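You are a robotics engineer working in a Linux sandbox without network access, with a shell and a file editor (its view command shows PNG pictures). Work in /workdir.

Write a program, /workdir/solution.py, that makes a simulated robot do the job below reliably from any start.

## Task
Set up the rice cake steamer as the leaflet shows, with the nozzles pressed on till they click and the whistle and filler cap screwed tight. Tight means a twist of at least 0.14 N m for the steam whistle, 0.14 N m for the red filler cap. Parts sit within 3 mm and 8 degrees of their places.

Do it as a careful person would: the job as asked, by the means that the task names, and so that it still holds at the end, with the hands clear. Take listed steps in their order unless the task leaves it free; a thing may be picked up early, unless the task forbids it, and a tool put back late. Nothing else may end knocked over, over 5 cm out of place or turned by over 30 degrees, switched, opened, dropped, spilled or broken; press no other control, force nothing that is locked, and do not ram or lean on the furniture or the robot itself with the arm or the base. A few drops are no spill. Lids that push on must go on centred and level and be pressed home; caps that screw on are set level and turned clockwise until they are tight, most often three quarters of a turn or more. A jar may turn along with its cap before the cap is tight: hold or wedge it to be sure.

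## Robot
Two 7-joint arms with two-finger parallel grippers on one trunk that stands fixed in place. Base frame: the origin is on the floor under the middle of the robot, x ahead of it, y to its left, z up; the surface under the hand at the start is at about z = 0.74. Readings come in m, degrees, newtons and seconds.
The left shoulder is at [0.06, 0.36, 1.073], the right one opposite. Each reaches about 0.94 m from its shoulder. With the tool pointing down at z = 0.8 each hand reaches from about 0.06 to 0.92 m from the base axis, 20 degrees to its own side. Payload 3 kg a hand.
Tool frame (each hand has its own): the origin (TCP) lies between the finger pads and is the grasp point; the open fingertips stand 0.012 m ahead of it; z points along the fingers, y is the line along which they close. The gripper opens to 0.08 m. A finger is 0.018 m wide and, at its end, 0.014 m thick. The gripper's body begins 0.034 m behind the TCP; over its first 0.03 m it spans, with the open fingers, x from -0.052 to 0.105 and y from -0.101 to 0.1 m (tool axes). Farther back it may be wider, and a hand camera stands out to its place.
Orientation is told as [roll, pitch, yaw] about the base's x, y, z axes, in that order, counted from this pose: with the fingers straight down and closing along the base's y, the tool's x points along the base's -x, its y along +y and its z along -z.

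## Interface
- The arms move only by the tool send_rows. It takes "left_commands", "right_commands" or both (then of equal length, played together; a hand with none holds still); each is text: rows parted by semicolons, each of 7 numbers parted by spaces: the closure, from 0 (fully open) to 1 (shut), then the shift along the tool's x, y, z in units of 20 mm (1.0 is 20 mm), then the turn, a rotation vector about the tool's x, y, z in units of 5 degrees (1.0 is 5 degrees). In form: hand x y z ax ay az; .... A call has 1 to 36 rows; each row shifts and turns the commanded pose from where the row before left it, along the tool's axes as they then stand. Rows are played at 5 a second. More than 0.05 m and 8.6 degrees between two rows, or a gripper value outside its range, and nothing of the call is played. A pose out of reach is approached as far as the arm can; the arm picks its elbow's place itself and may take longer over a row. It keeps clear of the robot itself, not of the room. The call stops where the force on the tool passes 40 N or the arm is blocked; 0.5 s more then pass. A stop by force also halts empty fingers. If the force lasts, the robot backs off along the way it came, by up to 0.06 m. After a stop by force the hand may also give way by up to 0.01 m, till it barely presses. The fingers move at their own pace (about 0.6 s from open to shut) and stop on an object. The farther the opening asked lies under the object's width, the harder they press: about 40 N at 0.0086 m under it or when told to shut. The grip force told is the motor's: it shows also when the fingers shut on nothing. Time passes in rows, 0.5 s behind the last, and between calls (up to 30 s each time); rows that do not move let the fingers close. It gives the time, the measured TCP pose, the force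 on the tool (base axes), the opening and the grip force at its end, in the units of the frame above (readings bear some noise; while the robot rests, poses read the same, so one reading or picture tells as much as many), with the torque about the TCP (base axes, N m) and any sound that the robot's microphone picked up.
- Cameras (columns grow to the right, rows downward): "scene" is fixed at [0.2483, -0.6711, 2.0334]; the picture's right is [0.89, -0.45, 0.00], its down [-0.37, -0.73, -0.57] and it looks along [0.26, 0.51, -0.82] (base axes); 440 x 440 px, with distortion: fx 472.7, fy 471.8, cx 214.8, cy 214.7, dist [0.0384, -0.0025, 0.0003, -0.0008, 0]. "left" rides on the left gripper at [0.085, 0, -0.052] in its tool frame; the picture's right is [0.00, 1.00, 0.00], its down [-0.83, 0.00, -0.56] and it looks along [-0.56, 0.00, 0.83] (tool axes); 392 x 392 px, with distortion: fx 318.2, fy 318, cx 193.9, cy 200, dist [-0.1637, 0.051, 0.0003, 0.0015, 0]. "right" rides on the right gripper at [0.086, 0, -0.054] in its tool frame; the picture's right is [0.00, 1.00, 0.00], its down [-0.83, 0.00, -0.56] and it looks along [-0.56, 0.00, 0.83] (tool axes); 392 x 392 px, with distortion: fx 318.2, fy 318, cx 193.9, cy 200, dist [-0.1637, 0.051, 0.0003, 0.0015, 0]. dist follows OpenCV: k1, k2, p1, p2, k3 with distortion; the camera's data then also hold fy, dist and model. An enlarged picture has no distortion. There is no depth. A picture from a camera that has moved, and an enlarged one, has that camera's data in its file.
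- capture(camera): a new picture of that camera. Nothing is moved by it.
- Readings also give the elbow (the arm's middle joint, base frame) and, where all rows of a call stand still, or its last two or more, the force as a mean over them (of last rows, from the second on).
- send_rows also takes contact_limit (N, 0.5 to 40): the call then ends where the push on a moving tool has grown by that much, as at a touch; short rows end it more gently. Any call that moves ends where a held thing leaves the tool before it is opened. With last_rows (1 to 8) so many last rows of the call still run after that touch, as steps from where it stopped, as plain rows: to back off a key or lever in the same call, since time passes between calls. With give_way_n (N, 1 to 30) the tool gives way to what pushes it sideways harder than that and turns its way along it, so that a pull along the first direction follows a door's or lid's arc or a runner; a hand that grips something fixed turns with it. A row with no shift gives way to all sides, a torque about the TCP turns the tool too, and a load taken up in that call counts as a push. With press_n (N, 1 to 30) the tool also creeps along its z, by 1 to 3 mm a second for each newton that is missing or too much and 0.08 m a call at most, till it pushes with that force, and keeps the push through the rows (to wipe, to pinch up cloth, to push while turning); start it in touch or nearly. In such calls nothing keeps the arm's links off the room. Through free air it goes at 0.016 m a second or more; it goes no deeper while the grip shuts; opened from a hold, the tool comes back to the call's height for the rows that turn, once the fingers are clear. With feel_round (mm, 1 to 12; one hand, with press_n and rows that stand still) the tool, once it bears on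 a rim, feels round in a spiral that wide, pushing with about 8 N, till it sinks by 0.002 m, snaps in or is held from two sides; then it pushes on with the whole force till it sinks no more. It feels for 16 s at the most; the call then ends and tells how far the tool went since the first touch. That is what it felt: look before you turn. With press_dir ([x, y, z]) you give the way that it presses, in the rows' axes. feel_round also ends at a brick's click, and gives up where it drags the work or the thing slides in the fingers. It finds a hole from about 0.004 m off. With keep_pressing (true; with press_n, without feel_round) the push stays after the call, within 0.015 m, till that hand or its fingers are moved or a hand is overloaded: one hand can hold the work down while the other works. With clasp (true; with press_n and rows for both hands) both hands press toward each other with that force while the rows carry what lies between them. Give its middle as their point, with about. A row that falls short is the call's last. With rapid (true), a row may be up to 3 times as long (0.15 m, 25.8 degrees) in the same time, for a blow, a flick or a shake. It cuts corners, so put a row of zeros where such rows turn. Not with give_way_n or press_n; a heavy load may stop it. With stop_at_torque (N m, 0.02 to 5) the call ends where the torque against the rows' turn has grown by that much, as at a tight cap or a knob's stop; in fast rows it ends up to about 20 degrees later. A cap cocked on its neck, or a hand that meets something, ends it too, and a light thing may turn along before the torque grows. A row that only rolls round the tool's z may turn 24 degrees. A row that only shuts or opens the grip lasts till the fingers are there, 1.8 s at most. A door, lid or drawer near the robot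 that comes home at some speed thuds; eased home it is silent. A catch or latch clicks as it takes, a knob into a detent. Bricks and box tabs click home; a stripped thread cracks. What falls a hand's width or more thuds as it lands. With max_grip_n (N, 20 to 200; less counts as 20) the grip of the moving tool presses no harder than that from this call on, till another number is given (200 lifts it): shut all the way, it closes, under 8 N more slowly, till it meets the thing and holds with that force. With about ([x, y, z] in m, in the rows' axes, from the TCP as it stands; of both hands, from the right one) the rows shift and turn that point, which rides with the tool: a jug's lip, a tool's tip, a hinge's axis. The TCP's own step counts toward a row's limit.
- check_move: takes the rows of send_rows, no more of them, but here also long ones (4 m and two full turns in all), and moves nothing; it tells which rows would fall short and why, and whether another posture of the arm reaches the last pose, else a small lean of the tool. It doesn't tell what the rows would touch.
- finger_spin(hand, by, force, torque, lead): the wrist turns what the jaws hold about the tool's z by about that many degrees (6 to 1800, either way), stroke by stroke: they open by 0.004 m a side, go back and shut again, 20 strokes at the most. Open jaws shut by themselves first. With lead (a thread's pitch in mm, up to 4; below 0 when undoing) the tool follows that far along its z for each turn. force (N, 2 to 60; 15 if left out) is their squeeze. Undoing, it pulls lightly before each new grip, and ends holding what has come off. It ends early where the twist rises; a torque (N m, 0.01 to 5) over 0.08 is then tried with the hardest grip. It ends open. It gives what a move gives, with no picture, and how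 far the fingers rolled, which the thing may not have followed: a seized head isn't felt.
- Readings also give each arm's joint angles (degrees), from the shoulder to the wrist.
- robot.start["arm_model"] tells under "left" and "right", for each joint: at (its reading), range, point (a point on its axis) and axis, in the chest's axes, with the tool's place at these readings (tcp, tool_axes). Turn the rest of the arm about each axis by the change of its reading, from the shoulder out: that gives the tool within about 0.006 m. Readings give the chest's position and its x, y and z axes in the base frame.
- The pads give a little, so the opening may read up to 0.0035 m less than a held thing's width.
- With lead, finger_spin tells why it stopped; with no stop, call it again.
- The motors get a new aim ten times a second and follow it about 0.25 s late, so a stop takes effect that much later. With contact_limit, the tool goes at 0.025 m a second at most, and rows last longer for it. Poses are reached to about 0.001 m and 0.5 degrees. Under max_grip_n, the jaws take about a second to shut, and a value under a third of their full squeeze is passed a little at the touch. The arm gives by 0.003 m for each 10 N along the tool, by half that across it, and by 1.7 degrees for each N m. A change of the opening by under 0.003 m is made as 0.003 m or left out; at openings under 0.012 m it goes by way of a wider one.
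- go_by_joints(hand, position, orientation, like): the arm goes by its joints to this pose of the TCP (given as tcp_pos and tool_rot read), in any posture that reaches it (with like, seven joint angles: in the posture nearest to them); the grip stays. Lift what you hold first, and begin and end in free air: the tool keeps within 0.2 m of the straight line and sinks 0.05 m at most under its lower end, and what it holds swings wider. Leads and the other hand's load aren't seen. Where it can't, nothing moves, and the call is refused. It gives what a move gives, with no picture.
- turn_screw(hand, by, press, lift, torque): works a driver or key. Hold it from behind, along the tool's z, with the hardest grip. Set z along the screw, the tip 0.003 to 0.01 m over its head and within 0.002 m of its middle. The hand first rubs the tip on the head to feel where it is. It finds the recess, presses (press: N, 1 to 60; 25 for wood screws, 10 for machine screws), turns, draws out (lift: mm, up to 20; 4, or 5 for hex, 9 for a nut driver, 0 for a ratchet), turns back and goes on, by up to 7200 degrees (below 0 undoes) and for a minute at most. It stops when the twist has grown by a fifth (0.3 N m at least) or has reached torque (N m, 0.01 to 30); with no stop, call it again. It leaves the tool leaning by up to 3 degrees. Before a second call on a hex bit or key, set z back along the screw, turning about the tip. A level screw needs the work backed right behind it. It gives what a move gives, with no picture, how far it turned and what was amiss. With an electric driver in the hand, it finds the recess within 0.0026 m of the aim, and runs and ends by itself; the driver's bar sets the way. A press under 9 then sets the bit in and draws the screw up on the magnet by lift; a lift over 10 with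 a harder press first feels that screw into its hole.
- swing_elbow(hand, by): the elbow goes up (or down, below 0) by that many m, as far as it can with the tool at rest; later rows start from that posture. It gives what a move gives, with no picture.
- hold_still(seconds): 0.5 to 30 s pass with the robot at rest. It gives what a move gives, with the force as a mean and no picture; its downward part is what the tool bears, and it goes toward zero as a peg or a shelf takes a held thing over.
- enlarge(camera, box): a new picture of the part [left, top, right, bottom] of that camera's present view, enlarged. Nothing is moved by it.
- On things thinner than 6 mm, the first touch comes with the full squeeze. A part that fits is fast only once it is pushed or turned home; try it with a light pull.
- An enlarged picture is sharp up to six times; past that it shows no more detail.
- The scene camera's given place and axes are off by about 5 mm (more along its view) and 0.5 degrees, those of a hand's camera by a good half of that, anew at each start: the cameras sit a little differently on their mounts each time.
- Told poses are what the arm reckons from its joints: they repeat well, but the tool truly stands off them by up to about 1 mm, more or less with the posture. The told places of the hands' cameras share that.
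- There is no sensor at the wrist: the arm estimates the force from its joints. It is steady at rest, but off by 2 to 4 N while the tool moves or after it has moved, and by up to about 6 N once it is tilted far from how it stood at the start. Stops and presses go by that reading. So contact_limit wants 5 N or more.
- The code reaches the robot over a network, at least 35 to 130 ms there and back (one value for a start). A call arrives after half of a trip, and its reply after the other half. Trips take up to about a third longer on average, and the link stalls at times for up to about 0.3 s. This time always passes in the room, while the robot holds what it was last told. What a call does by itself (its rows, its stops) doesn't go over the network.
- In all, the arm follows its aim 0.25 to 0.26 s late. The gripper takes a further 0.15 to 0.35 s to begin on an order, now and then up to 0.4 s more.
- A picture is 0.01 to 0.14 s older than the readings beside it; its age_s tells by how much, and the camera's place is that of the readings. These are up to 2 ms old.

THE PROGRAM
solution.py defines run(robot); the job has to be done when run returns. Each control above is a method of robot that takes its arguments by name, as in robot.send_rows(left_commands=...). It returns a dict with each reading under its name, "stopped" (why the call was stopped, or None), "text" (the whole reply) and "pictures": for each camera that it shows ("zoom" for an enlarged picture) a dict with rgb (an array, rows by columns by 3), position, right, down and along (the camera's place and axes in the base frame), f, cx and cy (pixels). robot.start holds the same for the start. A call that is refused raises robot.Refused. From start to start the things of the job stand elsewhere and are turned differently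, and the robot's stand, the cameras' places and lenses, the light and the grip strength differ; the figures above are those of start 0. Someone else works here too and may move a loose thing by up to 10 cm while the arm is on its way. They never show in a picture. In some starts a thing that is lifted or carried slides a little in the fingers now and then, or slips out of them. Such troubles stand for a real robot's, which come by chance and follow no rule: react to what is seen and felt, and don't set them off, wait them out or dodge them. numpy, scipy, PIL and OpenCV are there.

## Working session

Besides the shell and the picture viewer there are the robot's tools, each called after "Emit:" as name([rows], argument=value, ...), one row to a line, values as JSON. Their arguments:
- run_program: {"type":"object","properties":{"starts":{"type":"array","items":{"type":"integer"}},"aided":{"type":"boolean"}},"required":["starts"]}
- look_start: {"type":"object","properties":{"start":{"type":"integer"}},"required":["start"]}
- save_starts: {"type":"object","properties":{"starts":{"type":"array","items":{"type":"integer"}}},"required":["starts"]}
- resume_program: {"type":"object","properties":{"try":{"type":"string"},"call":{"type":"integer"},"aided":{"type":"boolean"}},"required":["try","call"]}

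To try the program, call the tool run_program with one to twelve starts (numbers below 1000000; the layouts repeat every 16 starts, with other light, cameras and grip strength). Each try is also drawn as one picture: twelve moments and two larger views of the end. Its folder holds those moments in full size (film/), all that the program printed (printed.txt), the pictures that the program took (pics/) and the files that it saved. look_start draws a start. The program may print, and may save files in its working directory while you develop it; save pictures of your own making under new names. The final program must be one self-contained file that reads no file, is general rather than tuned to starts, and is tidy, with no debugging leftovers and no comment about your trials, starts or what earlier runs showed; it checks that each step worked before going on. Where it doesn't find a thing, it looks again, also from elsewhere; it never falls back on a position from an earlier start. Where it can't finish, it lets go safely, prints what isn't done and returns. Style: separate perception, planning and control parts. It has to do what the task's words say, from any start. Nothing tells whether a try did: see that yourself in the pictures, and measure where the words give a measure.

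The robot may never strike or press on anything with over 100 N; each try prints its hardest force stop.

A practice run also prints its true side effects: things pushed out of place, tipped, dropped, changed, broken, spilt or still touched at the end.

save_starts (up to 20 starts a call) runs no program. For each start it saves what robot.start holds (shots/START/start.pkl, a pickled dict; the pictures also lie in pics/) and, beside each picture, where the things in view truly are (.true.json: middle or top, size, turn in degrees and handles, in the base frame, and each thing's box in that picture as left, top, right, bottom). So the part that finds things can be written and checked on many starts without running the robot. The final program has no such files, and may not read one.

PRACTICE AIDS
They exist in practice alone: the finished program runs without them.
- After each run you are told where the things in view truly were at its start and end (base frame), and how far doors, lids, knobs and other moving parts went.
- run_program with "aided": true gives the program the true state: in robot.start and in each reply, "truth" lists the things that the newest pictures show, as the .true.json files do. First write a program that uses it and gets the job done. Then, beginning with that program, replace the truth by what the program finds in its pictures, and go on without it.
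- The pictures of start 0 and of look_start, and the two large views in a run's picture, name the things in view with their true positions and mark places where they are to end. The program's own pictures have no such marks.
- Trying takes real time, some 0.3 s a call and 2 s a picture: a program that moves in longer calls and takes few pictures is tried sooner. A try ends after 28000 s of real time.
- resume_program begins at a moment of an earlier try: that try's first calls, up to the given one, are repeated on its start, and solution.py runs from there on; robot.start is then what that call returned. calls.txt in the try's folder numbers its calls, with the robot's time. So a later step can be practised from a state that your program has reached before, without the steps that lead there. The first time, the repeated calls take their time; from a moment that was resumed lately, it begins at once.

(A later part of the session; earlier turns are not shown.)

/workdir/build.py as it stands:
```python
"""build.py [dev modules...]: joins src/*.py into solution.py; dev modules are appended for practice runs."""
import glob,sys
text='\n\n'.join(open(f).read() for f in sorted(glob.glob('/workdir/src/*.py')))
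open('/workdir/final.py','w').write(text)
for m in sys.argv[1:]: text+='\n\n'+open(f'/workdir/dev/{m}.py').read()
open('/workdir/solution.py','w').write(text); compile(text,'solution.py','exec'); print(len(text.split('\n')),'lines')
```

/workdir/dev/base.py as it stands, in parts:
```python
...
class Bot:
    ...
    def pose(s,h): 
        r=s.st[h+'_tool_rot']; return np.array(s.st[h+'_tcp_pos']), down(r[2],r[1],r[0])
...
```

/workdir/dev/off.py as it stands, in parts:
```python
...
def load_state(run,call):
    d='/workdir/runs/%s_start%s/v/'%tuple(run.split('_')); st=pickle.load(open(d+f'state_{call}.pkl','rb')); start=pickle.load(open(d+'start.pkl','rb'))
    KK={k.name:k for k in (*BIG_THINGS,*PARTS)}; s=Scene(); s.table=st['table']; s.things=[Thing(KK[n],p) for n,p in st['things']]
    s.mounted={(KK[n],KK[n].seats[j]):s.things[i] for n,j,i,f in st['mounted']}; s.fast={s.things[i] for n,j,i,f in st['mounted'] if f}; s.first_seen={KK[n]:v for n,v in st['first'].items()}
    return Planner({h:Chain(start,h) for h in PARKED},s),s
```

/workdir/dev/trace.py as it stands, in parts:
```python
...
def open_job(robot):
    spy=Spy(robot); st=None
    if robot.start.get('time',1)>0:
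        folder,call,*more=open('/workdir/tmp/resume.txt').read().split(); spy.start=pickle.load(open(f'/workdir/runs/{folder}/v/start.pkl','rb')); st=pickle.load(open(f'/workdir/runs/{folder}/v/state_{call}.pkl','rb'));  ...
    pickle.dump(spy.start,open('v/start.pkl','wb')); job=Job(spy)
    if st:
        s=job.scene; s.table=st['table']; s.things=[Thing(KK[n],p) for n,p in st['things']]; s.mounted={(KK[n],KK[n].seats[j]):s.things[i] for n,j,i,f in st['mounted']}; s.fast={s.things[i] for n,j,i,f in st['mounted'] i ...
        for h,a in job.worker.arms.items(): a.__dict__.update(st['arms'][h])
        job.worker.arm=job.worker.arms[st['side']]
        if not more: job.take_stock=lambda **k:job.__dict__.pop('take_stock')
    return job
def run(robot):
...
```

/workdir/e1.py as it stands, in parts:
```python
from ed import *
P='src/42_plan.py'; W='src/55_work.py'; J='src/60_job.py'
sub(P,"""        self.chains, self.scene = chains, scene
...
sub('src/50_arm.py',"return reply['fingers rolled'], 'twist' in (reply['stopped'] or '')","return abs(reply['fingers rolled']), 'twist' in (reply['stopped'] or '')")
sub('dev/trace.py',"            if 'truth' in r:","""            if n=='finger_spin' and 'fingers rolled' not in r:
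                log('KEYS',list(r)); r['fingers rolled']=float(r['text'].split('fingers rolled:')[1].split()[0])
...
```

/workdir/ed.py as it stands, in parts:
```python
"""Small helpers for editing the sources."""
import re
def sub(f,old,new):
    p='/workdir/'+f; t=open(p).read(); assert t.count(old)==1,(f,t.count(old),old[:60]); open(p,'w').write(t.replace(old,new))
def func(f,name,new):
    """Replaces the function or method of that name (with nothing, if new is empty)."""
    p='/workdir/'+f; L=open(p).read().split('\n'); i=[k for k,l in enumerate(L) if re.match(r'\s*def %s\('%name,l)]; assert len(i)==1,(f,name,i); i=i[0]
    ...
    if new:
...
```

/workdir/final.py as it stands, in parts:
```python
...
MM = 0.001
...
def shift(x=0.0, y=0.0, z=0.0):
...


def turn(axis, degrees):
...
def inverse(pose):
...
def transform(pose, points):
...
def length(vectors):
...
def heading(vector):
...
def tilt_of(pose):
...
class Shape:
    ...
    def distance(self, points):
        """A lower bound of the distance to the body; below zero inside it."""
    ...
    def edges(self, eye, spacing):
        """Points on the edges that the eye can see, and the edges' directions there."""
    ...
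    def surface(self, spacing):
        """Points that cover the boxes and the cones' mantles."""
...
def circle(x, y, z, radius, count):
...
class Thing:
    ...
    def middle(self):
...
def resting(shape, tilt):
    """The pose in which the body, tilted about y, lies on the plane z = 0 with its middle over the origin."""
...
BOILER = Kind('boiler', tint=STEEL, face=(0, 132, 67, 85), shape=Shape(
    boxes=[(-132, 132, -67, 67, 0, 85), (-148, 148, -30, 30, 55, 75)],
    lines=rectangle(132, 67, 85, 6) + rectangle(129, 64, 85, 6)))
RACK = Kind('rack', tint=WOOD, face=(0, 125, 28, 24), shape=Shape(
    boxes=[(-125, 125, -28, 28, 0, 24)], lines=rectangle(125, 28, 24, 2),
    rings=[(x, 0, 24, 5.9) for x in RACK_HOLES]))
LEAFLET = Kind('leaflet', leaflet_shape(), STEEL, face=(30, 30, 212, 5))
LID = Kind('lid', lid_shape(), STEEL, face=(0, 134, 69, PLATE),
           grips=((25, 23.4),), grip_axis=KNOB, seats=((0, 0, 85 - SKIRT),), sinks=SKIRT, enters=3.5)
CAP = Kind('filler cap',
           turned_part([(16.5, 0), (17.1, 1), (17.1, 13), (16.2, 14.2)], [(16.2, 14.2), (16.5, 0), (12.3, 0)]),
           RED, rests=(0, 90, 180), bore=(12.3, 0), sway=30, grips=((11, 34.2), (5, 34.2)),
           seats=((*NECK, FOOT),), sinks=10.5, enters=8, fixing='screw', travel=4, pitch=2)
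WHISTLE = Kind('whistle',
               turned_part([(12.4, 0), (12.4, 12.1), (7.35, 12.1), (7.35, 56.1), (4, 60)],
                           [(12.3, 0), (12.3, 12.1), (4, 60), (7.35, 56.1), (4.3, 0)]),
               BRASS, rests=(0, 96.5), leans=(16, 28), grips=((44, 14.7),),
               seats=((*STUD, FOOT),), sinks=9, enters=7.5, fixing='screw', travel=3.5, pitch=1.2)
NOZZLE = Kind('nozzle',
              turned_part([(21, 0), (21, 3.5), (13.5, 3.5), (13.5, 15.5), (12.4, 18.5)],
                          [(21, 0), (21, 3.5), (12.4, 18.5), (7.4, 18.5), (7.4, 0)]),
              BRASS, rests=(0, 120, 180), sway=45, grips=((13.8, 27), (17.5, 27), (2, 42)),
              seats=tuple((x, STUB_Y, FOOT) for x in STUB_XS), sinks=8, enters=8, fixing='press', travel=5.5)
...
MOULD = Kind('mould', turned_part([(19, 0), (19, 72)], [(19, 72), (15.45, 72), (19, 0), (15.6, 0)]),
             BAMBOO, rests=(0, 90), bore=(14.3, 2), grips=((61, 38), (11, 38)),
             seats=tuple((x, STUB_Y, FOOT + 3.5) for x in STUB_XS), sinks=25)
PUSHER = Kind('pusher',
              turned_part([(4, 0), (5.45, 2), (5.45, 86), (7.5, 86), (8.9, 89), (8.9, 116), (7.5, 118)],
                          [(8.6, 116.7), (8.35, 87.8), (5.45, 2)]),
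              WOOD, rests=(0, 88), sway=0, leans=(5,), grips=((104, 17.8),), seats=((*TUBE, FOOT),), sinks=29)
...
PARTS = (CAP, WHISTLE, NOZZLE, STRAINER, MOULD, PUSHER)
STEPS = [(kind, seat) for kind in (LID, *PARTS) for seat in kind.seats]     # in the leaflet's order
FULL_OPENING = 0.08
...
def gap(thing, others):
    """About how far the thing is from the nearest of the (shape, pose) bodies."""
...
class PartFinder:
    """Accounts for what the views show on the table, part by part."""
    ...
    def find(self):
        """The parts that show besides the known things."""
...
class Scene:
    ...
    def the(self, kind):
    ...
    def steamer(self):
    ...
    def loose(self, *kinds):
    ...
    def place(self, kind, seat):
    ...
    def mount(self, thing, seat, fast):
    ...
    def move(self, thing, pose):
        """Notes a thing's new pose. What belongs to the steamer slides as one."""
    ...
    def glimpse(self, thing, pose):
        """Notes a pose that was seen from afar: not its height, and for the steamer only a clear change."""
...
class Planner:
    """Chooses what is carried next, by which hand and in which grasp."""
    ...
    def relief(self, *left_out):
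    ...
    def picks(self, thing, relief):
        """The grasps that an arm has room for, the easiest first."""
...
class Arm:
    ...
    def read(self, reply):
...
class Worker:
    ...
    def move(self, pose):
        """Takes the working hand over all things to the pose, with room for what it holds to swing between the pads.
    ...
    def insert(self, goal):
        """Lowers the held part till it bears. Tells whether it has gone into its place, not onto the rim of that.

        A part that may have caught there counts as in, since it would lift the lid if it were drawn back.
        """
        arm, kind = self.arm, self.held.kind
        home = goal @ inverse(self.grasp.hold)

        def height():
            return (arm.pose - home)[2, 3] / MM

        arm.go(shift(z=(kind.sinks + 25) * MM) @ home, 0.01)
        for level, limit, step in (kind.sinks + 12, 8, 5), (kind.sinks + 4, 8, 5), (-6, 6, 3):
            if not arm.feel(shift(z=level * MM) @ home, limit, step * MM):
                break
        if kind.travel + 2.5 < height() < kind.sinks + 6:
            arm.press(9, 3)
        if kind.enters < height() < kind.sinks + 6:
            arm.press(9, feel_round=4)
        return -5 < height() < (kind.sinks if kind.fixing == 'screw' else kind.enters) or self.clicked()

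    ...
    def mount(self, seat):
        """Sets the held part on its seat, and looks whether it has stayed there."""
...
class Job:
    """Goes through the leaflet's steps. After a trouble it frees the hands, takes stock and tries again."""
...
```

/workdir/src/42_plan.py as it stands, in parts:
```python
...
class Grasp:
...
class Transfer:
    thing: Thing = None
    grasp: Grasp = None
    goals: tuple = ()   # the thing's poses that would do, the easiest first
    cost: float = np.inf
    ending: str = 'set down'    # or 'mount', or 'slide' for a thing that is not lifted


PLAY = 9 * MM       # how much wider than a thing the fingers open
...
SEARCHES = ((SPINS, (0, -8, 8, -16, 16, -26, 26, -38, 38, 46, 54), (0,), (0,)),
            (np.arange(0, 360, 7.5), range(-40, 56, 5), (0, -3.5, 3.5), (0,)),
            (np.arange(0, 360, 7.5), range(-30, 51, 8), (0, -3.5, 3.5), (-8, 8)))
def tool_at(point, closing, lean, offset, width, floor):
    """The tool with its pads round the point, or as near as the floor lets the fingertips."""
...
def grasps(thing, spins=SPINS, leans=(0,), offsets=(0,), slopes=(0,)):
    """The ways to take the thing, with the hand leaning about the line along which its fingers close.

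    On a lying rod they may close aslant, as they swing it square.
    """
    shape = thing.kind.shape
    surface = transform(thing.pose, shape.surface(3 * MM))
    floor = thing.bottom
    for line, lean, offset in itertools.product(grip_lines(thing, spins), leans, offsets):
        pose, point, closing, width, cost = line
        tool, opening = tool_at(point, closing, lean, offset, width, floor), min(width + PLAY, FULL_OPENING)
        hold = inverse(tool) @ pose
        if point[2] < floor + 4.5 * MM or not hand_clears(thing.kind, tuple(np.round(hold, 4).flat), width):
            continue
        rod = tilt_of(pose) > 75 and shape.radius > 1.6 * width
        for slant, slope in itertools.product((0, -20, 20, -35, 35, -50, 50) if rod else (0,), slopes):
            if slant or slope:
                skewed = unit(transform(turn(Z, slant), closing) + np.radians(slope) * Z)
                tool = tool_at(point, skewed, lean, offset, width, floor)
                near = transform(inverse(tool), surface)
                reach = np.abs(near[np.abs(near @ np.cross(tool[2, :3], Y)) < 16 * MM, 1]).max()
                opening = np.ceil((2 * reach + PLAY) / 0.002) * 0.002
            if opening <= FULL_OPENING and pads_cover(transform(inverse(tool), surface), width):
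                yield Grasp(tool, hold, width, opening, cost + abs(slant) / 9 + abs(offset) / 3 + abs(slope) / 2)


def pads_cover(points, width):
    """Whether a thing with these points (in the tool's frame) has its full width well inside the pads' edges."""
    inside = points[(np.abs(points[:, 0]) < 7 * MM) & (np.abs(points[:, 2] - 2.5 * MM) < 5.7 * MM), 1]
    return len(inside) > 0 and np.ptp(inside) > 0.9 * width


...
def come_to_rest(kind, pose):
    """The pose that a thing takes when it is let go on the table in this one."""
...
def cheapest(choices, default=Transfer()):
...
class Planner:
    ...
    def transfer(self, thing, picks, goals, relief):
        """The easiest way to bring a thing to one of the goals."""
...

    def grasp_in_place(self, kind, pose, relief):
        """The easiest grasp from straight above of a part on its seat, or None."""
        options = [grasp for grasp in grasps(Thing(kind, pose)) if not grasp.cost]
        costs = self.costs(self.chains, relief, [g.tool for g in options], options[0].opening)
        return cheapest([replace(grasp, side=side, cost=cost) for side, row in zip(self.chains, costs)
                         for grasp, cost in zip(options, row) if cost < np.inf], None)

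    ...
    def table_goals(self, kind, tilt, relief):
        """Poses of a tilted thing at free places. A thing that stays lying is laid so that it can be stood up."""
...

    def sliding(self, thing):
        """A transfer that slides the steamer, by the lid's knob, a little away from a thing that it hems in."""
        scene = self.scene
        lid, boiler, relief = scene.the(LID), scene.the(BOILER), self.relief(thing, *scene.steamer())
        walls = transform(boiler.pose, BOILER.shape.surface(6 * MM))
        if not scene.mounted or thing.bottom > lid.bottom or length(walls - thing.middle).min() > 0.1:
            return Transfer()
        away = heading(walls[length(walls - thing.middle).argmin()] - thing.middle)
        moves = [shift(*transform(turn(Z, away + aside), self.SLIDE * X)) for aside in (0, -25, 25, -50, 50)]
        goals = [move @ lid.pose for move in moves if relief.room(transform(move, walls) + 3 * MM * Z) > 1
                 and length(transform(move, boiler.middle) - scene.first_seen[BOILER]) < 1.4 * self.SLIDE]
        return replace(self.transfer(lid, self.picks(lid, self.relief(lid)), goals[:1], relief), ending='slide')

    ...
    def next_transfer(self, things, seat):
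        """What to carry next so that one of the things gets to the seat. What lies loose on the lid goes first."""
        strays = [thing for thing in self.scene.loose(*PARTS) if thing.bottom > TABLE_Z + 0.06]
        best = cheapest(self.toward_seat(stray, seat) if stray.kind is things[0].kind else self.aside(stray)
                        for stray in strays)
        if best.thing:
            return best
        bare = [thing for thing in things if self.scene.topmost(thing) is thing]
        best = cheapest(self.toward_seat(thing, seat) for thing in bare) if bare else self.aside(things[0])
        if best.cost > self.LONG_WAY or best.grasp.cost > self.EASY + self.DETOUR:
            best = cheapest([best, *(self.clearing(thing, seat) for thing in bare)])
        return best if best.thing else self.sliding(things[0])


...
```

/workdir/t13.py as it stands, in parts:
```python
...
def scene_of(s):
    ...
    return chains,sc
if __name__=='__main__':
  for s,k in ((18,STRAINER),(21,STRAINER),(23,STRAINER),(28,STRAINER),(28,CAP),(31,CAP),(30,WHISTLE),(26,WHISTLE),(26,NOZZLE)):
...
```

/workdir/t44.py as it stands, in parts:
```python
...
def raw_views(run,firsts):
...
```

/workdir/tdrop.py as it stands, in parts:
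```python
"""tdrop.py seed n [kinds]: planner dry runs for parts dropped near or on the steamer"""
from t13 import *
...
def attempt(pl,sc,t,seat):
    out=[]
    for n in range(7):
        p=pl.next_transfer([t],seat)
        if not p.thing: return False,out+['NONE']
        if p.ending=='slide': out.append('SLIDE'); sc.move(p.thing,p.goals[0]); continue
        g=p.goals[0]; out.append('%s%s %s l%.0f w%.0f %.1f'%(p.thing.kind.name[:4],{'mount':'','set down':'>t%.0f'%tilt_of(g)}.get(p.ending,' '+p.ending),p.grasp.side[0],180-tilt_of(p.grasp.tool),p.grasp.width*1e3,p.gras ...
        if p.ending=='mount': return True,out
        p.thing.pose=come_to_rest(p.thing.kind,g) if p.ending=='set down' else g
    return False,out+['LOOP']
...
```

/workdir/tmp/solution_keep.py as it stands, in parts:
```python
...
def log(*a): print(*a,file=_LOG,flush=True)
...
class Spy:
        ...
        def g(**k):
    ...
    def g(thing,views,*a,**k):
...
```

```bash
cd /workdir && export OMP_NUM_THREADS=1 OPENBLAS_NUM_THREADS=1 && cp shots/127/start.pkl runs/043_start127/v/start.pkl && cat > t45.py <<'E'
from t44 import *
pl,sc=load_state('043_127',1)
keep=[t for t in sc.things if t.kind in (LEAFLET,RACK,BOILER,LID,PUSHER,MOULD,CAP,WHISTLE)]
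sc.things=keep; sc.mounted={}; sc.fast=set()
sc.the(BOILER).pose=shift(.591,.103,.74)@turn(Z,-178)
for k,seat in STEPS[:10]:
    t=sc.the(k) if k in (LID,CAP,WHISTLE) else Thing(k,None); t.pose=sc.place(k,seat)@turn(Z,180*(k is LID)); sc.mount(t,seat,True)
V=raw_views('043_127',[826,831,836,841,849,854,859,864])
t0=time.process_time(); found=PartFinder(V,sc.table,sc.things).find(); print(time.process_time()-t0)
sc.things+=found
for t in found: print(t.kind.name,t.middle,round(tilt_of(t.pose)),t.pose[:3,2],t.bottom); sc.glimpse(t,t.pose); print(t.middle)
print(sc.the(LEAFLET).pose)
st=dict(table=sc.table,things=[(t.kind.name,t.pose) for t in sc.things],mounted=[(k.name,k.seats.index(seat),sc.things.index(t),t in sc.fast) for (k,seat),t in sc.mounted.items()],first={k.name:v for k,v in sc.first_seen.items()})
pickle.dump(st,open('runs/043_start127/v/state_2.pkl','wb'))
E
time python3 t45.py
```

```text
7.163893027
[[ 0.999  0.044  0.     0.823]
 [-0.044  0.999  0.     0.102]
 [ 0.     0.     1.     0.74 ]
 [ 0.     0.     0.     1.   ]]
real	0m8.064s
user	0m7.861s
sys	0m0.171s
```

```bash
cd /workdir && export OMP_NUM_THREADS=1 OPENBLAS_NUM_THREADS=1 && python3 - <<'E'
import glob,re
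d='/workdir/runs/043_start127'
ns=sorted(int(re.findall(r'(\d+)_zoom',f)[0]) for f in glob.glob(d+'/pics/*_zoom.png'))
L=open(d+'/calls.txt').read().split('\n'); E=[l for l in L if 'enlarge' in l]
print(len(ns),len(E))
for n in (786,802,826): print(n,E[ns.index(n)])
i=int(E[ns.index(786)].split()[0]); print('\n'.join(L[i-1:i+18]))
E
```

```text
764 764
786 735 1055.3 s enlarge
802 751 1082.9 s enlarge
826 774 1114.0 s enlarge
735 1055.3 s enlarge
736 1056.8 s send_rows
737 1058.2 s send_rows
738 1059.4 s send_rows
739 1061.1 s send_rows
740 1064.7 s send_rows
741 1065.7 s send_rows
742 1067.1 s send_rows
743 1068.8 s send_rows
744 1068.9 s enlarge
745 1074.3 s send_rows
746 1076.2 s go_by_joints
747 1077.0 s send_rows
748 1080.3 s send_rows
749 1082.0 s go_by_joints
750 1082.8 s send_rows
751 1082.9 s enlarge
752 1083.1 s enlarge
753 1083.2 s enlarge
```

```bash
cd /workdir && export OMP_NUM_THREADS=1 OPENBLAS_NUM_THREADS=1 && python3 - <<'E'
import sys; sys.path.insert(0,'.')
from sf import *
from ed import sub
pl,sc=load_state('043_127',2)
sc.move(sc.the(BOILER),shift(.608,.086,.74)@turn(Z,-178.5))
st=dict(table=sc.table,things=[(t.kind.name,t.pose) for t in sc.things],mounted=[(k.name,k.seats.index(seat),sc.things.index(t),t in sc.fast) for (k,seat),t in sc.mounted.items()],first={k.name:v for k,v in sc.first_seen.items()},side='left')
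print([(m[0],m[1]) for m in st['mounted']],sc.the(LID).pose)
pickle.dump(st,open('runs/043_start127/v/state_744.pkl','wb'))
sub('dev/trace.py',"        for h,a in job.worker.arms.items(): a.__dict__.update(st['arms'][h])\n","        for h,a in job.worker.arms.items():\n            if 'arms' in st: a.__dict__.update(st['arms'][h])\n            else: a.read(robot.start); a.aim=a.pose; a.opening=a.width\n")
E
cat dev/upto.py; cat > dev/once.py <<'E'
Job.TROUBLES_IN_ALL=1
Job.free_hands=lambda s:None
_ts=Job.take_stock
Job.take_stock=lambda s,thorough=False: _ts(s,thorough) if not any(s.troubles.values()) else None
E
echo "043_start127 744 x" > tmp/resume.txt; python3 build.py trace once
```

```text
[('lid', 0), ('filler cap', 0), ('whistle', 0), ('nozzle', 0), ('nozzle', 1), ('nozzle', 2), ('nozzle', 3), ('strainer', 0), ('strainer', 1), ('strainer', 2)] [[ 1.    -0.026  0.     0.608]
 [ 0.026  1.     0.     0.086]
 [ 0.     0.     1.     0.817]
 [ 0.     0.     0.     1.   ]]
_ns=Job.next_step
def _next(self):
    s=_ns(self)
    if s and s[0] is KK[open('/workdir/tmp/upto.txt').read().strip()]: raise SystemExit
    return s
Job.next_step=_next
_run=run
def run(robot):
    try: _run(robot)
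    except SystemExit: pass
2392 lines
```

Emit:
resume_program(try="043_start127", call=744)

```text
start 127: the program crashed; ended at 1069 s after 0 calls; force stops 0; side effects: none; picture: runs/045_start127/film.png
truly, at the start (base frame, m): steamer boiler middle [0.608, 0.086, 0.782], turned -179.0 degrees; steamer lid middle [0.679, 0.566, 0.76], turned 68.0 degrees; cake strainer middle [0.588, -0.22, 0.748], turned -15.0 degrees; bamboo mould middle [0.564, -0.052, 0.776], turned 89.0 degrees; cake strainer middle [0.783, -0.203, 0.748], turned 177.0 degrees; bamboo mould middle [0.552, -0.378, 0.776], turned -147.0 degrees; cake strainer middle [0.482, -0.115, 0.748], turned -40.0 degrees; bamboo mould middle [0.412, -0.164, 0.776], turned 33.0 degrees; cake strainer middle [0.507, -0.275, 0.748], turned -2.0 degrees; bamboo mould middle [0.83, -0.27, 0.776], turned -162.0 degrees; cake pusher middle [0.666, -0.33, 0.803], turned -88.0 degrees; steam nozzle middle [0.595, 0.256, 0.749], turned 110.0 degrees; steam nozzle middle [0.701, 0.231, 0.749], turned -102.0 degrees; steam nozzle middle [0.753, 0.347, 0.749], turned -97.0 degrees; steam nozzle middle [0.588, 0.359, 0.749], turned -76.0 degrees; steam whistle middle [0.714, -0.045, 0.75], turned 44.0 degrees
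truly, at the end (base frame, m): steamer boiler middle [0.61, 0.087, 0.782], turned -179.0 degrees; steamer lid middle [0.609, 0.087, 0.837], turned 1.0 degrees; cake strainer middle [0.52, 0.054, 0.848], turned -59.0 degrees; bamboo mould middle [0.564, -0.052, 0.776], turned 89.0 degrees; cake strainer middle [0.81, -0.026, 0.754], turned -74.0 degrees; bamboo mould middle [0.552, -0.378, 0.776], turned -147.0 degrees; cake strainer middle [0.58, 0.054, 0.848], turned 156.0 degrees; bamboo mould middle [0.412, -0.164, 0.776], turned 33.0 degrees; cake strainer middle [0.64, 0.056, 0.848], turned 149.0 degrees; bamboo mould middle [0.937, -0.231, 0.759], turned -7.0 degrees; steam nozzle middle [0.64, 0.056, 0.837], turned 78.0 degrees; steam nozzle middle [0.52, 0.053, 0.837], turned 153.0 degrees; steam nozzle middle [0.58, 0.055, 0.837], turned 130.0 degrees; steam nozzle middle [0.7, 0.057, 0.837], turned -29.0 degrees; steam whistle middle [0.664, 0.122, 0.858], turned -90.0 degrees; red filler cap middle [0.519, 0.118, 0.835], turned -171.0 degrees
Traceback (most recent call last):
  File "solution.py", line 2384, in run
    cv2.setNumThreads(1); job=open_job(robot); job.run(); job.report(); save_state(job,'end')
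                                               ~~~~~~~^^
  File "solution.py", line 2249, in run
    self.take_stock()
    ~~~~~~~~~~~~~~~^^
  File "solution.py", line 2391, in <lambda>
    Job.take_stock=lambda s,thorough=False: _ts(s,thorough) if not any(s.troubles.values()) else None
                                            ~~~^^^^^^^^^^^^
  File "solution.py", line 2330, in g
    if before: before(self,*a,**k)
               ~~~~~~^^^^^^^^^^^^^
TypeError: <lambda>() takes 1 positional argument but 2 were given
```

```bash
cd /workdir && sed -i 's/_ts(s,thorough)/_ts(s,thorough=thorough)/' dev/once.py && python3 build.py trace once
```

```text
2392 lines
```

Emit:
resume_program(try="043_start127", call=744)

```text
start 127: the program ran to its end; ended at 1174 s after 94 calls; force stops 0; side effects: none; picture: runs/046_start127/film.png
truly, at the start (base frame, m): steamer boiler middle [0.608, 0.086, 0.782], turned -179.0 degrees; steamer lid middle [0.679, 0.566, 0.76], turned 68.0 degrees; cake strainer middle [0.588, -0.22, 0.748], turned -15.0 degrees; bamboo mould middle [0.564, -0.052, 0.776], turned 89.0 degrees; cake strainer middle [0.783, -0.203, 0.748], turned 177.0 degrees; bamboo mould middle [0.552, -0.378, 0.776], turned -147.0 degrees; cake strainer middle [0.482, -0.115, 0.748], turned -40.0 degrees; bamboo mould middle [0.412, -0.164, 0.776], turned 33.0 degrees; cake strainer middle [0.507, -0.275, 0.748], turned -2.0 degrees; bamboo mould middle [0.83, -0.27, 0.776], turned -162.0 degrees; cake pusher middle [0.666, -0.33, 0.803], turned -88.0 degrees; steam nozzle middle [0.595, 0.256, 0.749], turned 110.0 degrees; steam nozzle middle [0.701, 0.231, 0.749], turned -102.0 degrees; steam nozzle middle [0.753, 0.347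, 0.749], turned -97.0 degrees; steam nozzle middle [0.588, 0.359, 0.749], turned -76.0 degrees; steam whistle middle [0.714, -0.045, 0.75], turned 44.0 degrees
truly, at the end (base frame, m): steamer boiler middle [0.59, 0.102, 0.782], turned -178.0 degrees; steamer lid middle [0.589, 0.103, 0.837], turned 2.0 degrees; cake strainer middle [0.5, 0.068, 0.848], turned -58.0 degrees; bamboo mould middle [0.564, -0.052, 0.776], turned 89.0 degrees; cake strainer middle [0.81, -0.026, 0.754], turned -74.0 degrees; bamboo mould middle [0.552, -0.378, 0.776], turned -147.0 degrees; cake strainer middle [0.559, 0.07, 0.848], turned 157.0 degrees; bamboo mould middle [0.412, -0.164, 0.776], turned 33.0 degrees; cake strainer middle [0.619, 0.073, 0.848], turned 150.0 degrees; bamboo mould middle [0.937, -0.231, 0.759], turned -7.0 degrees; cake pusher middle [0.666, -0.33, 0.803], turned -88.0 degrees; steam nozzle middle [0.62, 0.072, 0.837], turned 79.0 degrees; steam nozzle middle [0.5, 0.068, 0.837], turned 154.0 degrees; steam nozzle middle [0.56, 0.07, 0.837], turned 131.0 degrees; steam nozzle middle [0.68, 0.075, 0.837], turned -29.0 degrees; steam whistle middle [0.643, 0.139, 0.858], turned -90.0 degrees
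Trouble with the strainer: no hand can get at the strainer.
Not done: strainer 4 (no hand can get at the strainer).
Not done: mould 1 (it was not got to).
Not done: mould 2 (it was not got to).
Not done: mould 3 (it was not got to).
Not done: mould 4 (it was not got to).
Not done: pusher (it was not got to).
```

```bash
cd /workdir && export OMP_NUM_THREADS=1 OPENBLAS_NUM_THREADS=1 && grep -v '^  #' runs/046_start127/log.txt | cut -c1-250; ls runs/046_start127/v | grep -v '^[0-9]'
```

```text
STATE 744 stock cpu 0 real 0
    locate lid [1, 2, 3, 4, 5, 6, 7, 8] s0.84 n1144 [1.1 2.1 -0.6](-0.1 0.2 -0.4)
SURVEY 1 8 missing [] changed ['strainer [812.2 -26.9 748.5] t180']
    seated review True strainer [10] s1.00 n119 [-0.5 0.7 -0.4](0.3 -0.1 0.0)
    seated review True strainer [11] s1.00 n116 [-0.5 -0.2 0.4](0.4 -0.5 0.0)
    seated review True strainer [12] s1.00 n115 [-0.6 0.5 -0.3](0.0 0.3 -0.0)
    seated review False strainer [13] s0.91 n117 [-3.5 2.1 2.5](0.6 0.7 -0.0)
    seated review False mould [14] s0.26 n317 [2.6 0.9 -0.3](0.1 -0.3 0.0)
    seated review False mould [15] s0.29 n293 [1.2 1.9 0.6](-0.1 -0.3 0.0)
    seated review False mould [16] s0.29 n286 [-0.4 2.0 0.3](0.3 0.4 0.0)
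    seated review False pusher [17] s0.15 n110 [-1.2 -0.3 -0.0](-0.3 -0.1 0.0)
STATE 820 strainer 3 cpu 18 real 91
PLAN lid [609.7 88.2 837.2] t0 slide left lean0 op32 c2.1/3.6
    locate lid [19] s0.90 n152 [0.8 -0.3 -0.4](-0.1 0.1 -0.0)
    locate lid [20] s0.67 n58 [-0.8 -0.3 0.8](-0.1 0.1 0.4)
    locate lid [19, 20] s0.81 n211 [-0.2 -0.0 0.1](0.0 0.0 0.0)
TROUBLE do no hand can get at the strainer
STATE 838 end cpu 28 real 160
RSS 259
start.pkl
state_744.pkl
state_820.pkl
state_838.pkl
survey_1.pkl
```

```bash
cd /workdir && export OMP_NUM_THREADS=1 OPENBLAS_NUM_THREADS=1 && cat t13.py | head -20 && cat > tleaf.py <<'E'
"""tleaf.py reps: planner dry runs for parts that have rolled against the leaflet's foot"""
from tdrop import *
LC=[(k,r) for k in PARTS for r in k.rests if r]
def lcase(seed):
    rng=np.random.default_rng(seed); kind,tilt=LC[seed%100]
    s=int(rng.integers(16,32)); chains,sc=scene_of(s); pl=Planner(chains,sc); step=(kind,kind.seats[-1])
    for k,seat in STEPS[:STEPS.index(step)]:
        t=sc.loose(k)[0]; t.pose=sc.place(k,seat)@turn(Z,180*rng.integers(2)); sc.mount(t,seat,True)
    t=sc.loose(kind)[0]; Lf=sc.the(LEAFLET).pose; put=[o for o in sc.things if o is not t and o.kind is not LEAFLET]
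    for _ in range(300):
        p=shift(0,rng.uniform(-.2,.2),0)@turn(Z,rng.uniform(0,360))@resting(kind.shape,tilt); S=transform(p,kind.shape.surface(.001))
        over=(S[:,0]-np.abs(S[:,2]-.005)/np.tan(np.radians(60))).max()
        t.pose=Lf@shift(-over-rng.uniform(0,.003))@p; P=transform(t.pose,kind.shape.surface(.003))+.0005*Z
        if all(o.kind.shape.distance(transform(inverse(o.pose),P)).min()>0 for o in put): return s,pl,sc,t,step[1]
if __name__=='__main__':
  for rep in map(int,sys.argv[1:]):
    for seed in ([rep] if rep>=100 else rep*100+np.arange(len(LC))):
        k,r=LC[seed%100]; s,pl,sc,t,seat=lcase(seed); m=t.middle; t0=time.process_time()
        ok,out=attempt(pl,sc,t,seat); print('OK ' if ok else 'BAD',seed,k.name,r,np.int32(m[:2]*1e3),'%.0fs'%(time.process_time()-t0),' | '.join(out),flush=True)
E
timeout 570 python3 tleaf.py 1 2
```

```text
from sf import *
def scene_of(s):
    st=pickle.load(open(f'data/{s}/start.pkl','rb')); chains={h:Chain(st,h) for h in('left','right')}
    sc=Scene(); sc.table,things=pickle.load(open(f'data/{s}/found.pkl','rb')); sc.things=[Thing(KK[n],p) for n,p in things]
    for t in sc.things: sc.glimpse(t,t.pose); sc.first_seen[t.kind]=t.middle
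    return chains,sc
if __name__=='__main__':
  for s,k in ((18,STRAINER),(21,STRAINER),(23,STRAINER),(28,STRAINER),(28,CAP),(31,CAP),(30,WHISTLE),(26,WHISTLE),(26,NOZZLE)):
    chains,sc=scene_of(s); sc.the(LID).pose=sc.place(LID,LID.seats[0])
    for t in sc.loose(k):
        others=[o for o in sc.things if o is not t]; r=Relief(sc.table,others); G=list(grasps(t))
        def ok(r):
            out={}
            for h,c in chains.items():
                for o in {g.opening for g in G}:
                    A=[g for g in G if g.opening==o]
                    for g,x in zip(A,pose_costs(c,r,[g.tool for g in A],o)):
                        if x<99: l=round(np.degrees(np.arcsin(g.tool[2,0]))); out[l]=max(out.get(l,0),r.room(transform(g.tool,hand_points(o))))
            return dict(sorted(out.items()))
        a=ok(r)
OK  100 filler cap 90 [805  65] 8s fill>t90 l l5 w14 6.2 | fill>t30 l l26 w34 3.6 | fill l l0 w34 1.5
OK  101 filler cap 180 [837 -75] 12s fill>t180 r l15 w34 5.1 | fill>t98 r l26 w34 4.6 | fill>t30 r l26 w34 3.6 | fill r l0 w34 1.4
OK  102 whistle 96.5 [835 211] 2s whis>t0 l l30 w15 12.9 | whis r l0 w15 1.5
BAD 103 nozzle 120 [829 293] 1s NONE
OK  104 nozzle 180 [838  15] 16s nozz>t120 l l35 w42 8.9 | nozz r l46 w27 7.9
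OK  105 strainer 41 [857 133] 1s stra l l20 w26 6.7
BAD 106 strainer 90 [840  80] 1s NONE
BAD 107 strainer 180 [894  90] 11s SLIDE | NONE
OK  108 mould 90 [813  30] 1s moul>t0 r l16 w38 3.2 | moul r l0 w38 2.8
OK  109 pusher 88 [786 164] 2s push>t88 l l5 w18 5.4 | push l l26 w18 3.7
OK  200 filler cap 90 [838 120] 6s fill>t90 l l5 w34 7.3 | fill>t30 r l26 w34 4.2 | fill r l0 w34 1.6
OK  201 filler cap 180 [841  -4] 10s fill>t98 l l23 w34 10.5 | fill>t30 r l0 w34 1.4 | fill r l0 w34 1.4
OK  202 whistle 96.5 [793 194] 3s whis>t10 l l15 w15 14.6 | whis l l0 w15 1.7
BAD 203 nozzle 120 [814 141] 1s NONE
OK  204 nozzle 180 [ 851 -129] 14s nozz>t120 r l40 w42 7.1 | nozz r l46 w27 7.9
BAD 205 strainer 41 [836 135] 1s NONE
BAD 206 strainer 90 [827 289] 1s NONE
BAD 207 strainer 180 [887 261] 5s NONE
OK  208 mould 90 [860  28] 7s moul>t90 l l20 w72 8.4 | moul>t0 r l54 w38 6.0 | moul r l0 w38 1.6
OK  209 pusher 88 [825 -91] 3s push l l30 w18 4.5
```

```bash
cd /workdir && export OMP_NUM_THREADS=1 OPENBLAS_NUM_THREADS=1 && cat > t46.py <<'E'
from tleaf import *
for seed in [r*100+i for r in range(1,9) for i in (3,5,6,7)]:
    s,pl,sc,t,seat=lcase(seed); Lf=sc.the(LEAFLET); rel=inverse(Lf.pose)@t.pose
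    n=lambda *out:len(pl.picks(t,pl.relief(t,*out)))
    a=n()
    if a: print('ok',seed); continue
    Bw=transform(inverse(Lf.pose)@sc.the(BOILER).pose,BOILER.shape.corners)
    print(seed,t.kind.name,round(tilt_of(t.pose)),'bearing %.0f'%heading(rel[:3,2]),'mid',np.int32(transform(inverse(Lf.pose),t.middle)*1e3),np.int32(t.middle[:2]*1e3),'boiler gap %.0f'%(gap(t,[sc.the(BOILER).body])*1e3),'| no steamer',n(*sc.steamer()),'only leaflet',n(*[o for o in sc.things if o is not Lf]),'no leaflet',n(Lf),flush=True)
E
timeout 570 python3 t46.py
```

```text
103 nozzle 120 bearing 37 mid [-11 143  15] [829 293] boiler gap 112 | no steamer 0 only leaflet 0 no leaflet 12
ok 105
106 strainer 90 bearing 69 mid [-12 -69  12] [840  80] boiler gap 124 | no steamer 1 only leaflet 11 no leaflet 6
107 strainer 180 bearing -4 mid [-13 -33   8] [894  90] boiler gap 43 | no steamer 29 only leaflet 29 no leaflet 0
203 nozzle 120 bearing -50 mid [-13 -73  15] [814 141] boiler gap 99 | no steamer 0 only leaflet 0 no leaflet 5
205 strainer 41 bearing 34 mid [-13 -14   9] [836 135] boiler gap 123 | no steamer 0 only leaflet 0 no leaflet 0
206 strainer 90 bearing -50 mid [-14 139  12] [827 289] boiler gap 121 | no steamer 0 only leaflet 0 no leaflet 9
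207 strainer 180 bearing 103 mid [-14 136   8] [887 261] boiler gap 94 | no steamer 93 only leaflet 93 no leaflet 6
303 nozzle 120 bearing 39 mid [-12 126  15] [842 212] boiler gap 172 | no steamer 0 only leaflet 0 no leaflet 14
ok 305
ok 306
307 strainer 180 bearing -59 mid [-13  35   8] [807 133] boiler gap 45 | no steamer 95 only leaflet 95 no leaflet 51
403 nozzle 120 bearing 113 mid [-21  45  15] [837  38] boiler gap 93 | no steamer 0 only leaflet 0 no leaflet 0
ok 405
ok 406
ok 407
503 nozzle 120 bearing 55 mid [-14 160  15] [853 141] boiler gap 210 | no steamer 0 only leaflet 0 no leaflet 35
505 strainer 41 bearing 118 mid [ -12 -168    9] [ 807 -142] boiler gap 129 | no steamer 0 only leaflet 0 no leaflet 24
ok 506
507 strainer 180 bearing 63 mid [-15  27   8] [834  92] boiler gap 25 | no steamer 112 only leaflet 128 no leaflet 0
ok 603
ok 605
ok 606
607 strainer 180 bearing 3 mid [-12   9   8] [807 108] boiler gap 45 | no steamer 83 only leaflet 83 no leaflet 1
703 nozzle 120 bearing -36 mid [-12  11  15] [807 110] boiler gap 34 | no steamer 0 only leaflet 0 no leaflet 0
705 strainer 41 bearing 72 mid [ -14 -143    9] [848  11] boiler gap 271 | no steamer 0 only leaflet 0 no leaflet 2
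ok 706
ok 707
803 nozzle 120 bearing 78 mid [-14  67  15] [890  82] boiler gap 90 | no steamer 0 only leaflet 0 no leaflet 0
805 strainer 41 bearing -69 mid [-14 144   9] [852 125] boiler gap 200 | no steamer 0 only leaflet 0 no leaflet 54
806 strainer 90 bearing 135 mid [ -8 -34  12] [849  47] boiler gap 128 | no steamer 0 only leaflet 0 no leaflet 5
ok 807
```

```bash
cd /workdir && export OMP_NUM_THREADS=1 OPENBLAS_NUM_THREADS=1 && mkdir -p tmp/src043 && cp src/*.py tmp/src043/ && python3 - <<'E'
from ed import *
P='src/42_plan.py'
sub(P,"""    ending: str = 'set down'    # or 'mount', or 'slide' for a thing that is not lifted
""","""    ending: str = 'set down'    # or 'mount'; 'pluck' for a rough pinch; 'slide' for a thing that is not lifted
""")
sub(P,'''def pads_cover(points, width):
    """Whether a thing with these points (in the tool's frame) has its full width well inside the pads' edges."""
    inside = points[(np.abs(points[:, 0]) < 7 * MM) & (np.abs(points[:, 2] - 2.5 * MM) < 5.7 * MM), 1]
    return len(inside) > 0 and np.ptp(inside) > 0.9 * width
''','''def pinches(thing):
    """Rough ways to take a part by any two of its sides, with the pads off its middle if need be."""
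    shape = thing.kind.shape
    surface, floor = transform(thing.pose, shape.surface(3 * MM)), thing.bottom
    pose = shift(*thing.pose[:3, 3]) @ turn(Z, heading(thing.pose[:3, 2])) @ turn(Y, tilt_of(thing.pose))
    for closing in circle(0, 0, 0, 1, 48):
        across = (surface - thing.middle) @ closing
        point, width = thing.middle + closing * (across.min() + across.max()) / 2, np.ptp(across)
        opening = np.ceil((width + PLAY) / 0.002) * 0.002
        for lean, offset, rise in itertools.product(range(-40, 56, 6), (0, -4, 4, -8, 8), (0, 5)):
            tool = shift(z=rise * MM) @ tool_at(point, closing, lean, offset, width, floor)
            near = transform(inverse(tool), surface)
            share = pad_span(near) / width
            if opening <= FULL_OPENING and share > 0.75 and near[:, 2].min() > -30 * MM:
                yield Grasp(tool, inverse(tool) @ pose, width, opening, 20 * (1 - share) + (abs(offset) + rise) / 3)


def pad_span(points):
    """The width of what lies well inside the pads' edges, of a thing with these points in the tool's frame."""
    inside = points[(np.abs(points[:, 0]) < 7 * MM) & (np.abs(points[:, 2] - 2.5 * MM) < 5.7 * MM), 1]
    return np.ptp(inside) if len(inside) else 0.0
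''')
sub(P,"if opening <= FULL_OPENING and pads_cover(transform(inverse(tool), surface), width):","if opening <= FULL_OPENING and pad_span(transform(inverse(tool), surface)) > 0.9 * width:")
func(P,'picks','''
    def possible(self, options, relief):
        """Those of the grasps that an arm has room for, once for each such arm, and the easiest first."""
        options = list(options)
        costs = self.costs(self.chains, relief, [g.tool for g in options], [g.opening for g in options])
        return sorted((replace(grasp, side=side, cost=grasp.cost + cost) for side, row in zip(self.chains, costs)
                       for grasp, cost in zip(options, row) if cost < np.inf), key=lambda pick: pick.cost)

    def picks(self, thing, relief):
        """The possible grasps of a thing, sought ever more thoroughly till there are some to choose from."""
        picks = []
        for search in SEARCHES:
            picks += self.possible(grasps(thing, *search), relief)
            if sum(pick.cost < self.EASY or search is not SEARCHES[0] for pick in picks) > 3:
                break
        return sorted(picks, key=lambda pick: pick.cost)
''')
func(P,'grasp_in_place','''
    def grasp_in_place(self, kind, pose, relief):
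        """The easiest grasp from straight above of a part on its seat, or None."""
        return cheapest(self.possible((grasp for grasp in grasps(Thing(kind, pose)) if not grasp.cost), relief), None)
''')
sub(P,'''    def sliding(self, thing):''','''    def plucking(self, thing):
        """A transfer that takes a part which allows no proper grasp to a free place, in a rough pinch."""
        relief = self.relief(thing)
        picks = self.possible(pinches(thing), relief) if thing.kind in PARTS else []
        goals = self.table_goals(thing.kind, tilt_of(thing.pose), relief)
        return replace(self.transfer(thing, picks, goals, relief), ending='pluck')

    def sliding(self, thing):''')
sub(P,"""        return best if best.thing else self.sliding(things[0])
""","""        best = best if best.thing else cheapest(map(self.plucking, bare))
        return best if best.thing else self.sliding(things[0])
""")
sub('tdrop.py',"p.thing.pose=come_to_rest(p.thing.kind,g) if p.ending=='set down' else g","p.thing.pose=come_to_rest(p.thing.kind,g)")
E
timeout 570 python3 tleaf.py 103 106 107 203 205 206 207 303 307 403 503 505 507 607 703 705 803 805 806
```

```text
OK  103 nozzle 120 [829 293] 6s nozz pluck l l10 w38 4.5 | nozz>t45 l l16 w27 3.8 | nozz l l0 w27 1.9
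OK  106 strainer 90 [840  80] 5s stra pluck l l10 w18 11.1 | stra r l38 w26 4.6
BAD 107 strainer 180 [894  90] 14s SLIDE | NONE
OK  203 nozzle 120 [814 141] 5s nozz pluck l l4 w38 9.0 | nozz>t45 r l46 w27 6.5 | nozz r l0 w27 1.5
BAD 205 strainer 41 [836 135] 2s NONE
OK  206 strainer 90 [827 289] 5s stra pluck l l4 w23 5.8 | stra r l46 w26 5.4
BAD 207 strainer 180 [887 261] 6s NONE
OK  303 nozzle 120 [842 212] 5s nozz pluck l l10 w38 4.6 | nozz>t45 r l46 w27 6.9 | nozz r l0 w27 1.5
BAD 307 strainer 180 [807 133] 14s SLIDE | NONE
BAD 403 nozzle 120 [837  38] 2s NONE
OK  503 nozzle 120 [853 141] 5s nozz pluck l l10 w37 4.1 | nozz>t45 r l16 w27 3.9 | nozz r l0 w27 1.5
OK  505 strainer 41 [ 807 -142] 3s stra pluck r l10 w26 4.5 | stra r l8 w26 2.2
OK  507 strainer 180 [834  92] 17s SLIDE | stra>t180 l l10 w26 6.1 | stra>t98 r l46 w26 6.3 | stra l l16 w26 3.0
BAD 607 strainer 180 [807 108] 13s SLIDE | NONE
BAD 703 nozzle 120 [807 110] 6s SLIDE | NONE
OK  705 strainer 41 [848  11] 3s stra pluck l l28 w25 6.9 | stra l l26 w26 4.4
BAD 803 nozzle 120 [890  82] 2s NONE
OK  805 strainer 41 [852 125] 3s stra pluck l l16 w26 4.0 | stra l l0 w26 1.4
OK  806 strainer 90 [849  47] 4s stra pluck l l16 w26 17.5 | stra l l26 w26 3.7
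```

```bash
cd /workdir && export OMP_NUM_THREADS=1 OPENBLAS_NUM_THREADS=1 && cat > t47.py <<'E'
from sf import *
import re
for d in sorted(glob.glob('runs/039_*')+glob.glob('runs/040_*')+glob.glob('runs/042_*')):
    r=d[5:].replace('start',''); L=open(d+'/log.txt').read(); out=[]
    st=re.findall(r'STATE (\d+) mould 0',L)
    if not st: continue
    pl,sc=load_state(r,st[0])
    e=[length((t.pose-sc.place(k,seat))[:2,3])*1e3 for (k,seat),t in sc.mounted.items() if k is NOZZLE]
    ins=[np.hypot(float(a),float(b)) for a,b in re.findall(r'INSERT strainer \w+ \[(\S+) (\S+)',L)]
    print(r,np.round(e,1),'insert',np.round(ins,1),'fails',len(re.findall('INSERT (strainer|mould) False',L)),'round',L.count('feel_round'))
E
python3 t47.py
```

```text
039_100 [0.5 0.8 1.  2.5] insert [1.  0.9 0.5 1.3] fails 0 round 0
039_101 [1.  1.  1.9 2.7] insert [0.4 0.6 0.7 1. ] fails 0 round 0
039_102 [1.8 1.8 0.9 0.9] insert [0.9 0.4 0.9 0.4] fails 0 round 0
039_103 [0.4 0.4 0.6 0.3] insert [0.5 0.5 0.2 0.1] fails 0 round 1
039_104 [0.5 0.9 2.9 2.3] insert [0.6 0.2 1.7 1.8] fails 0 round 0
039_105 [0.8 1.  0.9 1.1] insert [0.4 0.4 0.5 0.5] fails 0 round 0
039_98 [1.8 0.4 0.2 1. ] insert [0.6 0.4 0.5 1.4] fails 0 round 0
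039_99 [0.7 0.9 0.7 0.3] insert [0.4 0.3 0.2 0.4] fails 0 round 0
040_106 [2.4 1.9 1.6 1.5] insert [0.9 0.6 0.8 0.4] fails 0 round 1
040_107 [0.9 1.  1.3 1. ] insert [0.9 0.7 0.7 0.8] fails 0 round 0
040_108 [1.8 1.2 1.8 1.6] insert [0.6 0.4 1.3 1.3] fails 0 round 1
040_109 [1.  1.1 0.7 0.5] insert [0.7 0.8 0.9 0.7] fails 0 round 0
040_110 [0.2 1.2 0.8 0.9] insert [0.3 0.4 0.5 0.8] fails 0 round 0
040_111 [0.3 0.4 0.1 0.3] insert [0.1 0.7 0.4 0.8] fails 0 round 1
040_112 [1.3 1.5 0.5 1. ] insert [0.5 0.4 0.2 0.8] fails 0 round 0
040_113 [2.7 2.3 2.5 1.5] insert [1.9 0.9 1.7 0.4] fails 0 round 2
042_114 [3.2 1.9 1.9 1.5] insert [0.8 0.6 0.5 1. ] fails 0 round 0
042_115 [1.6 1.2 1.6 1.5] insert [0.3 0.5 1.1 1. ] fails 0 round 0
042_116 [1.2 1.9 2.4 3.1] insert [0.3 1.1 1.  2.5] fails 0 round 1
042_117 [0.6 0.3 1.5 1.6] insert [0.2 0.1 0.6 0.8] fails 0 round 0
042_118 [0.2 1.6 0.3 0.2] insert [0.9 0.6 0.2 0.2] fails 0 round 0
042_119 [0.5 0.6 1.9 2.5] insert [0.4 0.4 1.  0.8] fails 0 round 0
042_120 [0.8 1.2 1.1 2.5] insert [0.2 0.5 0.6 1.5] fails 0 round 2
042_121 [0.7 1.6 1.4 1.3] insert [0.6 0.4 0.3 0.6] fails 0 round 0
```

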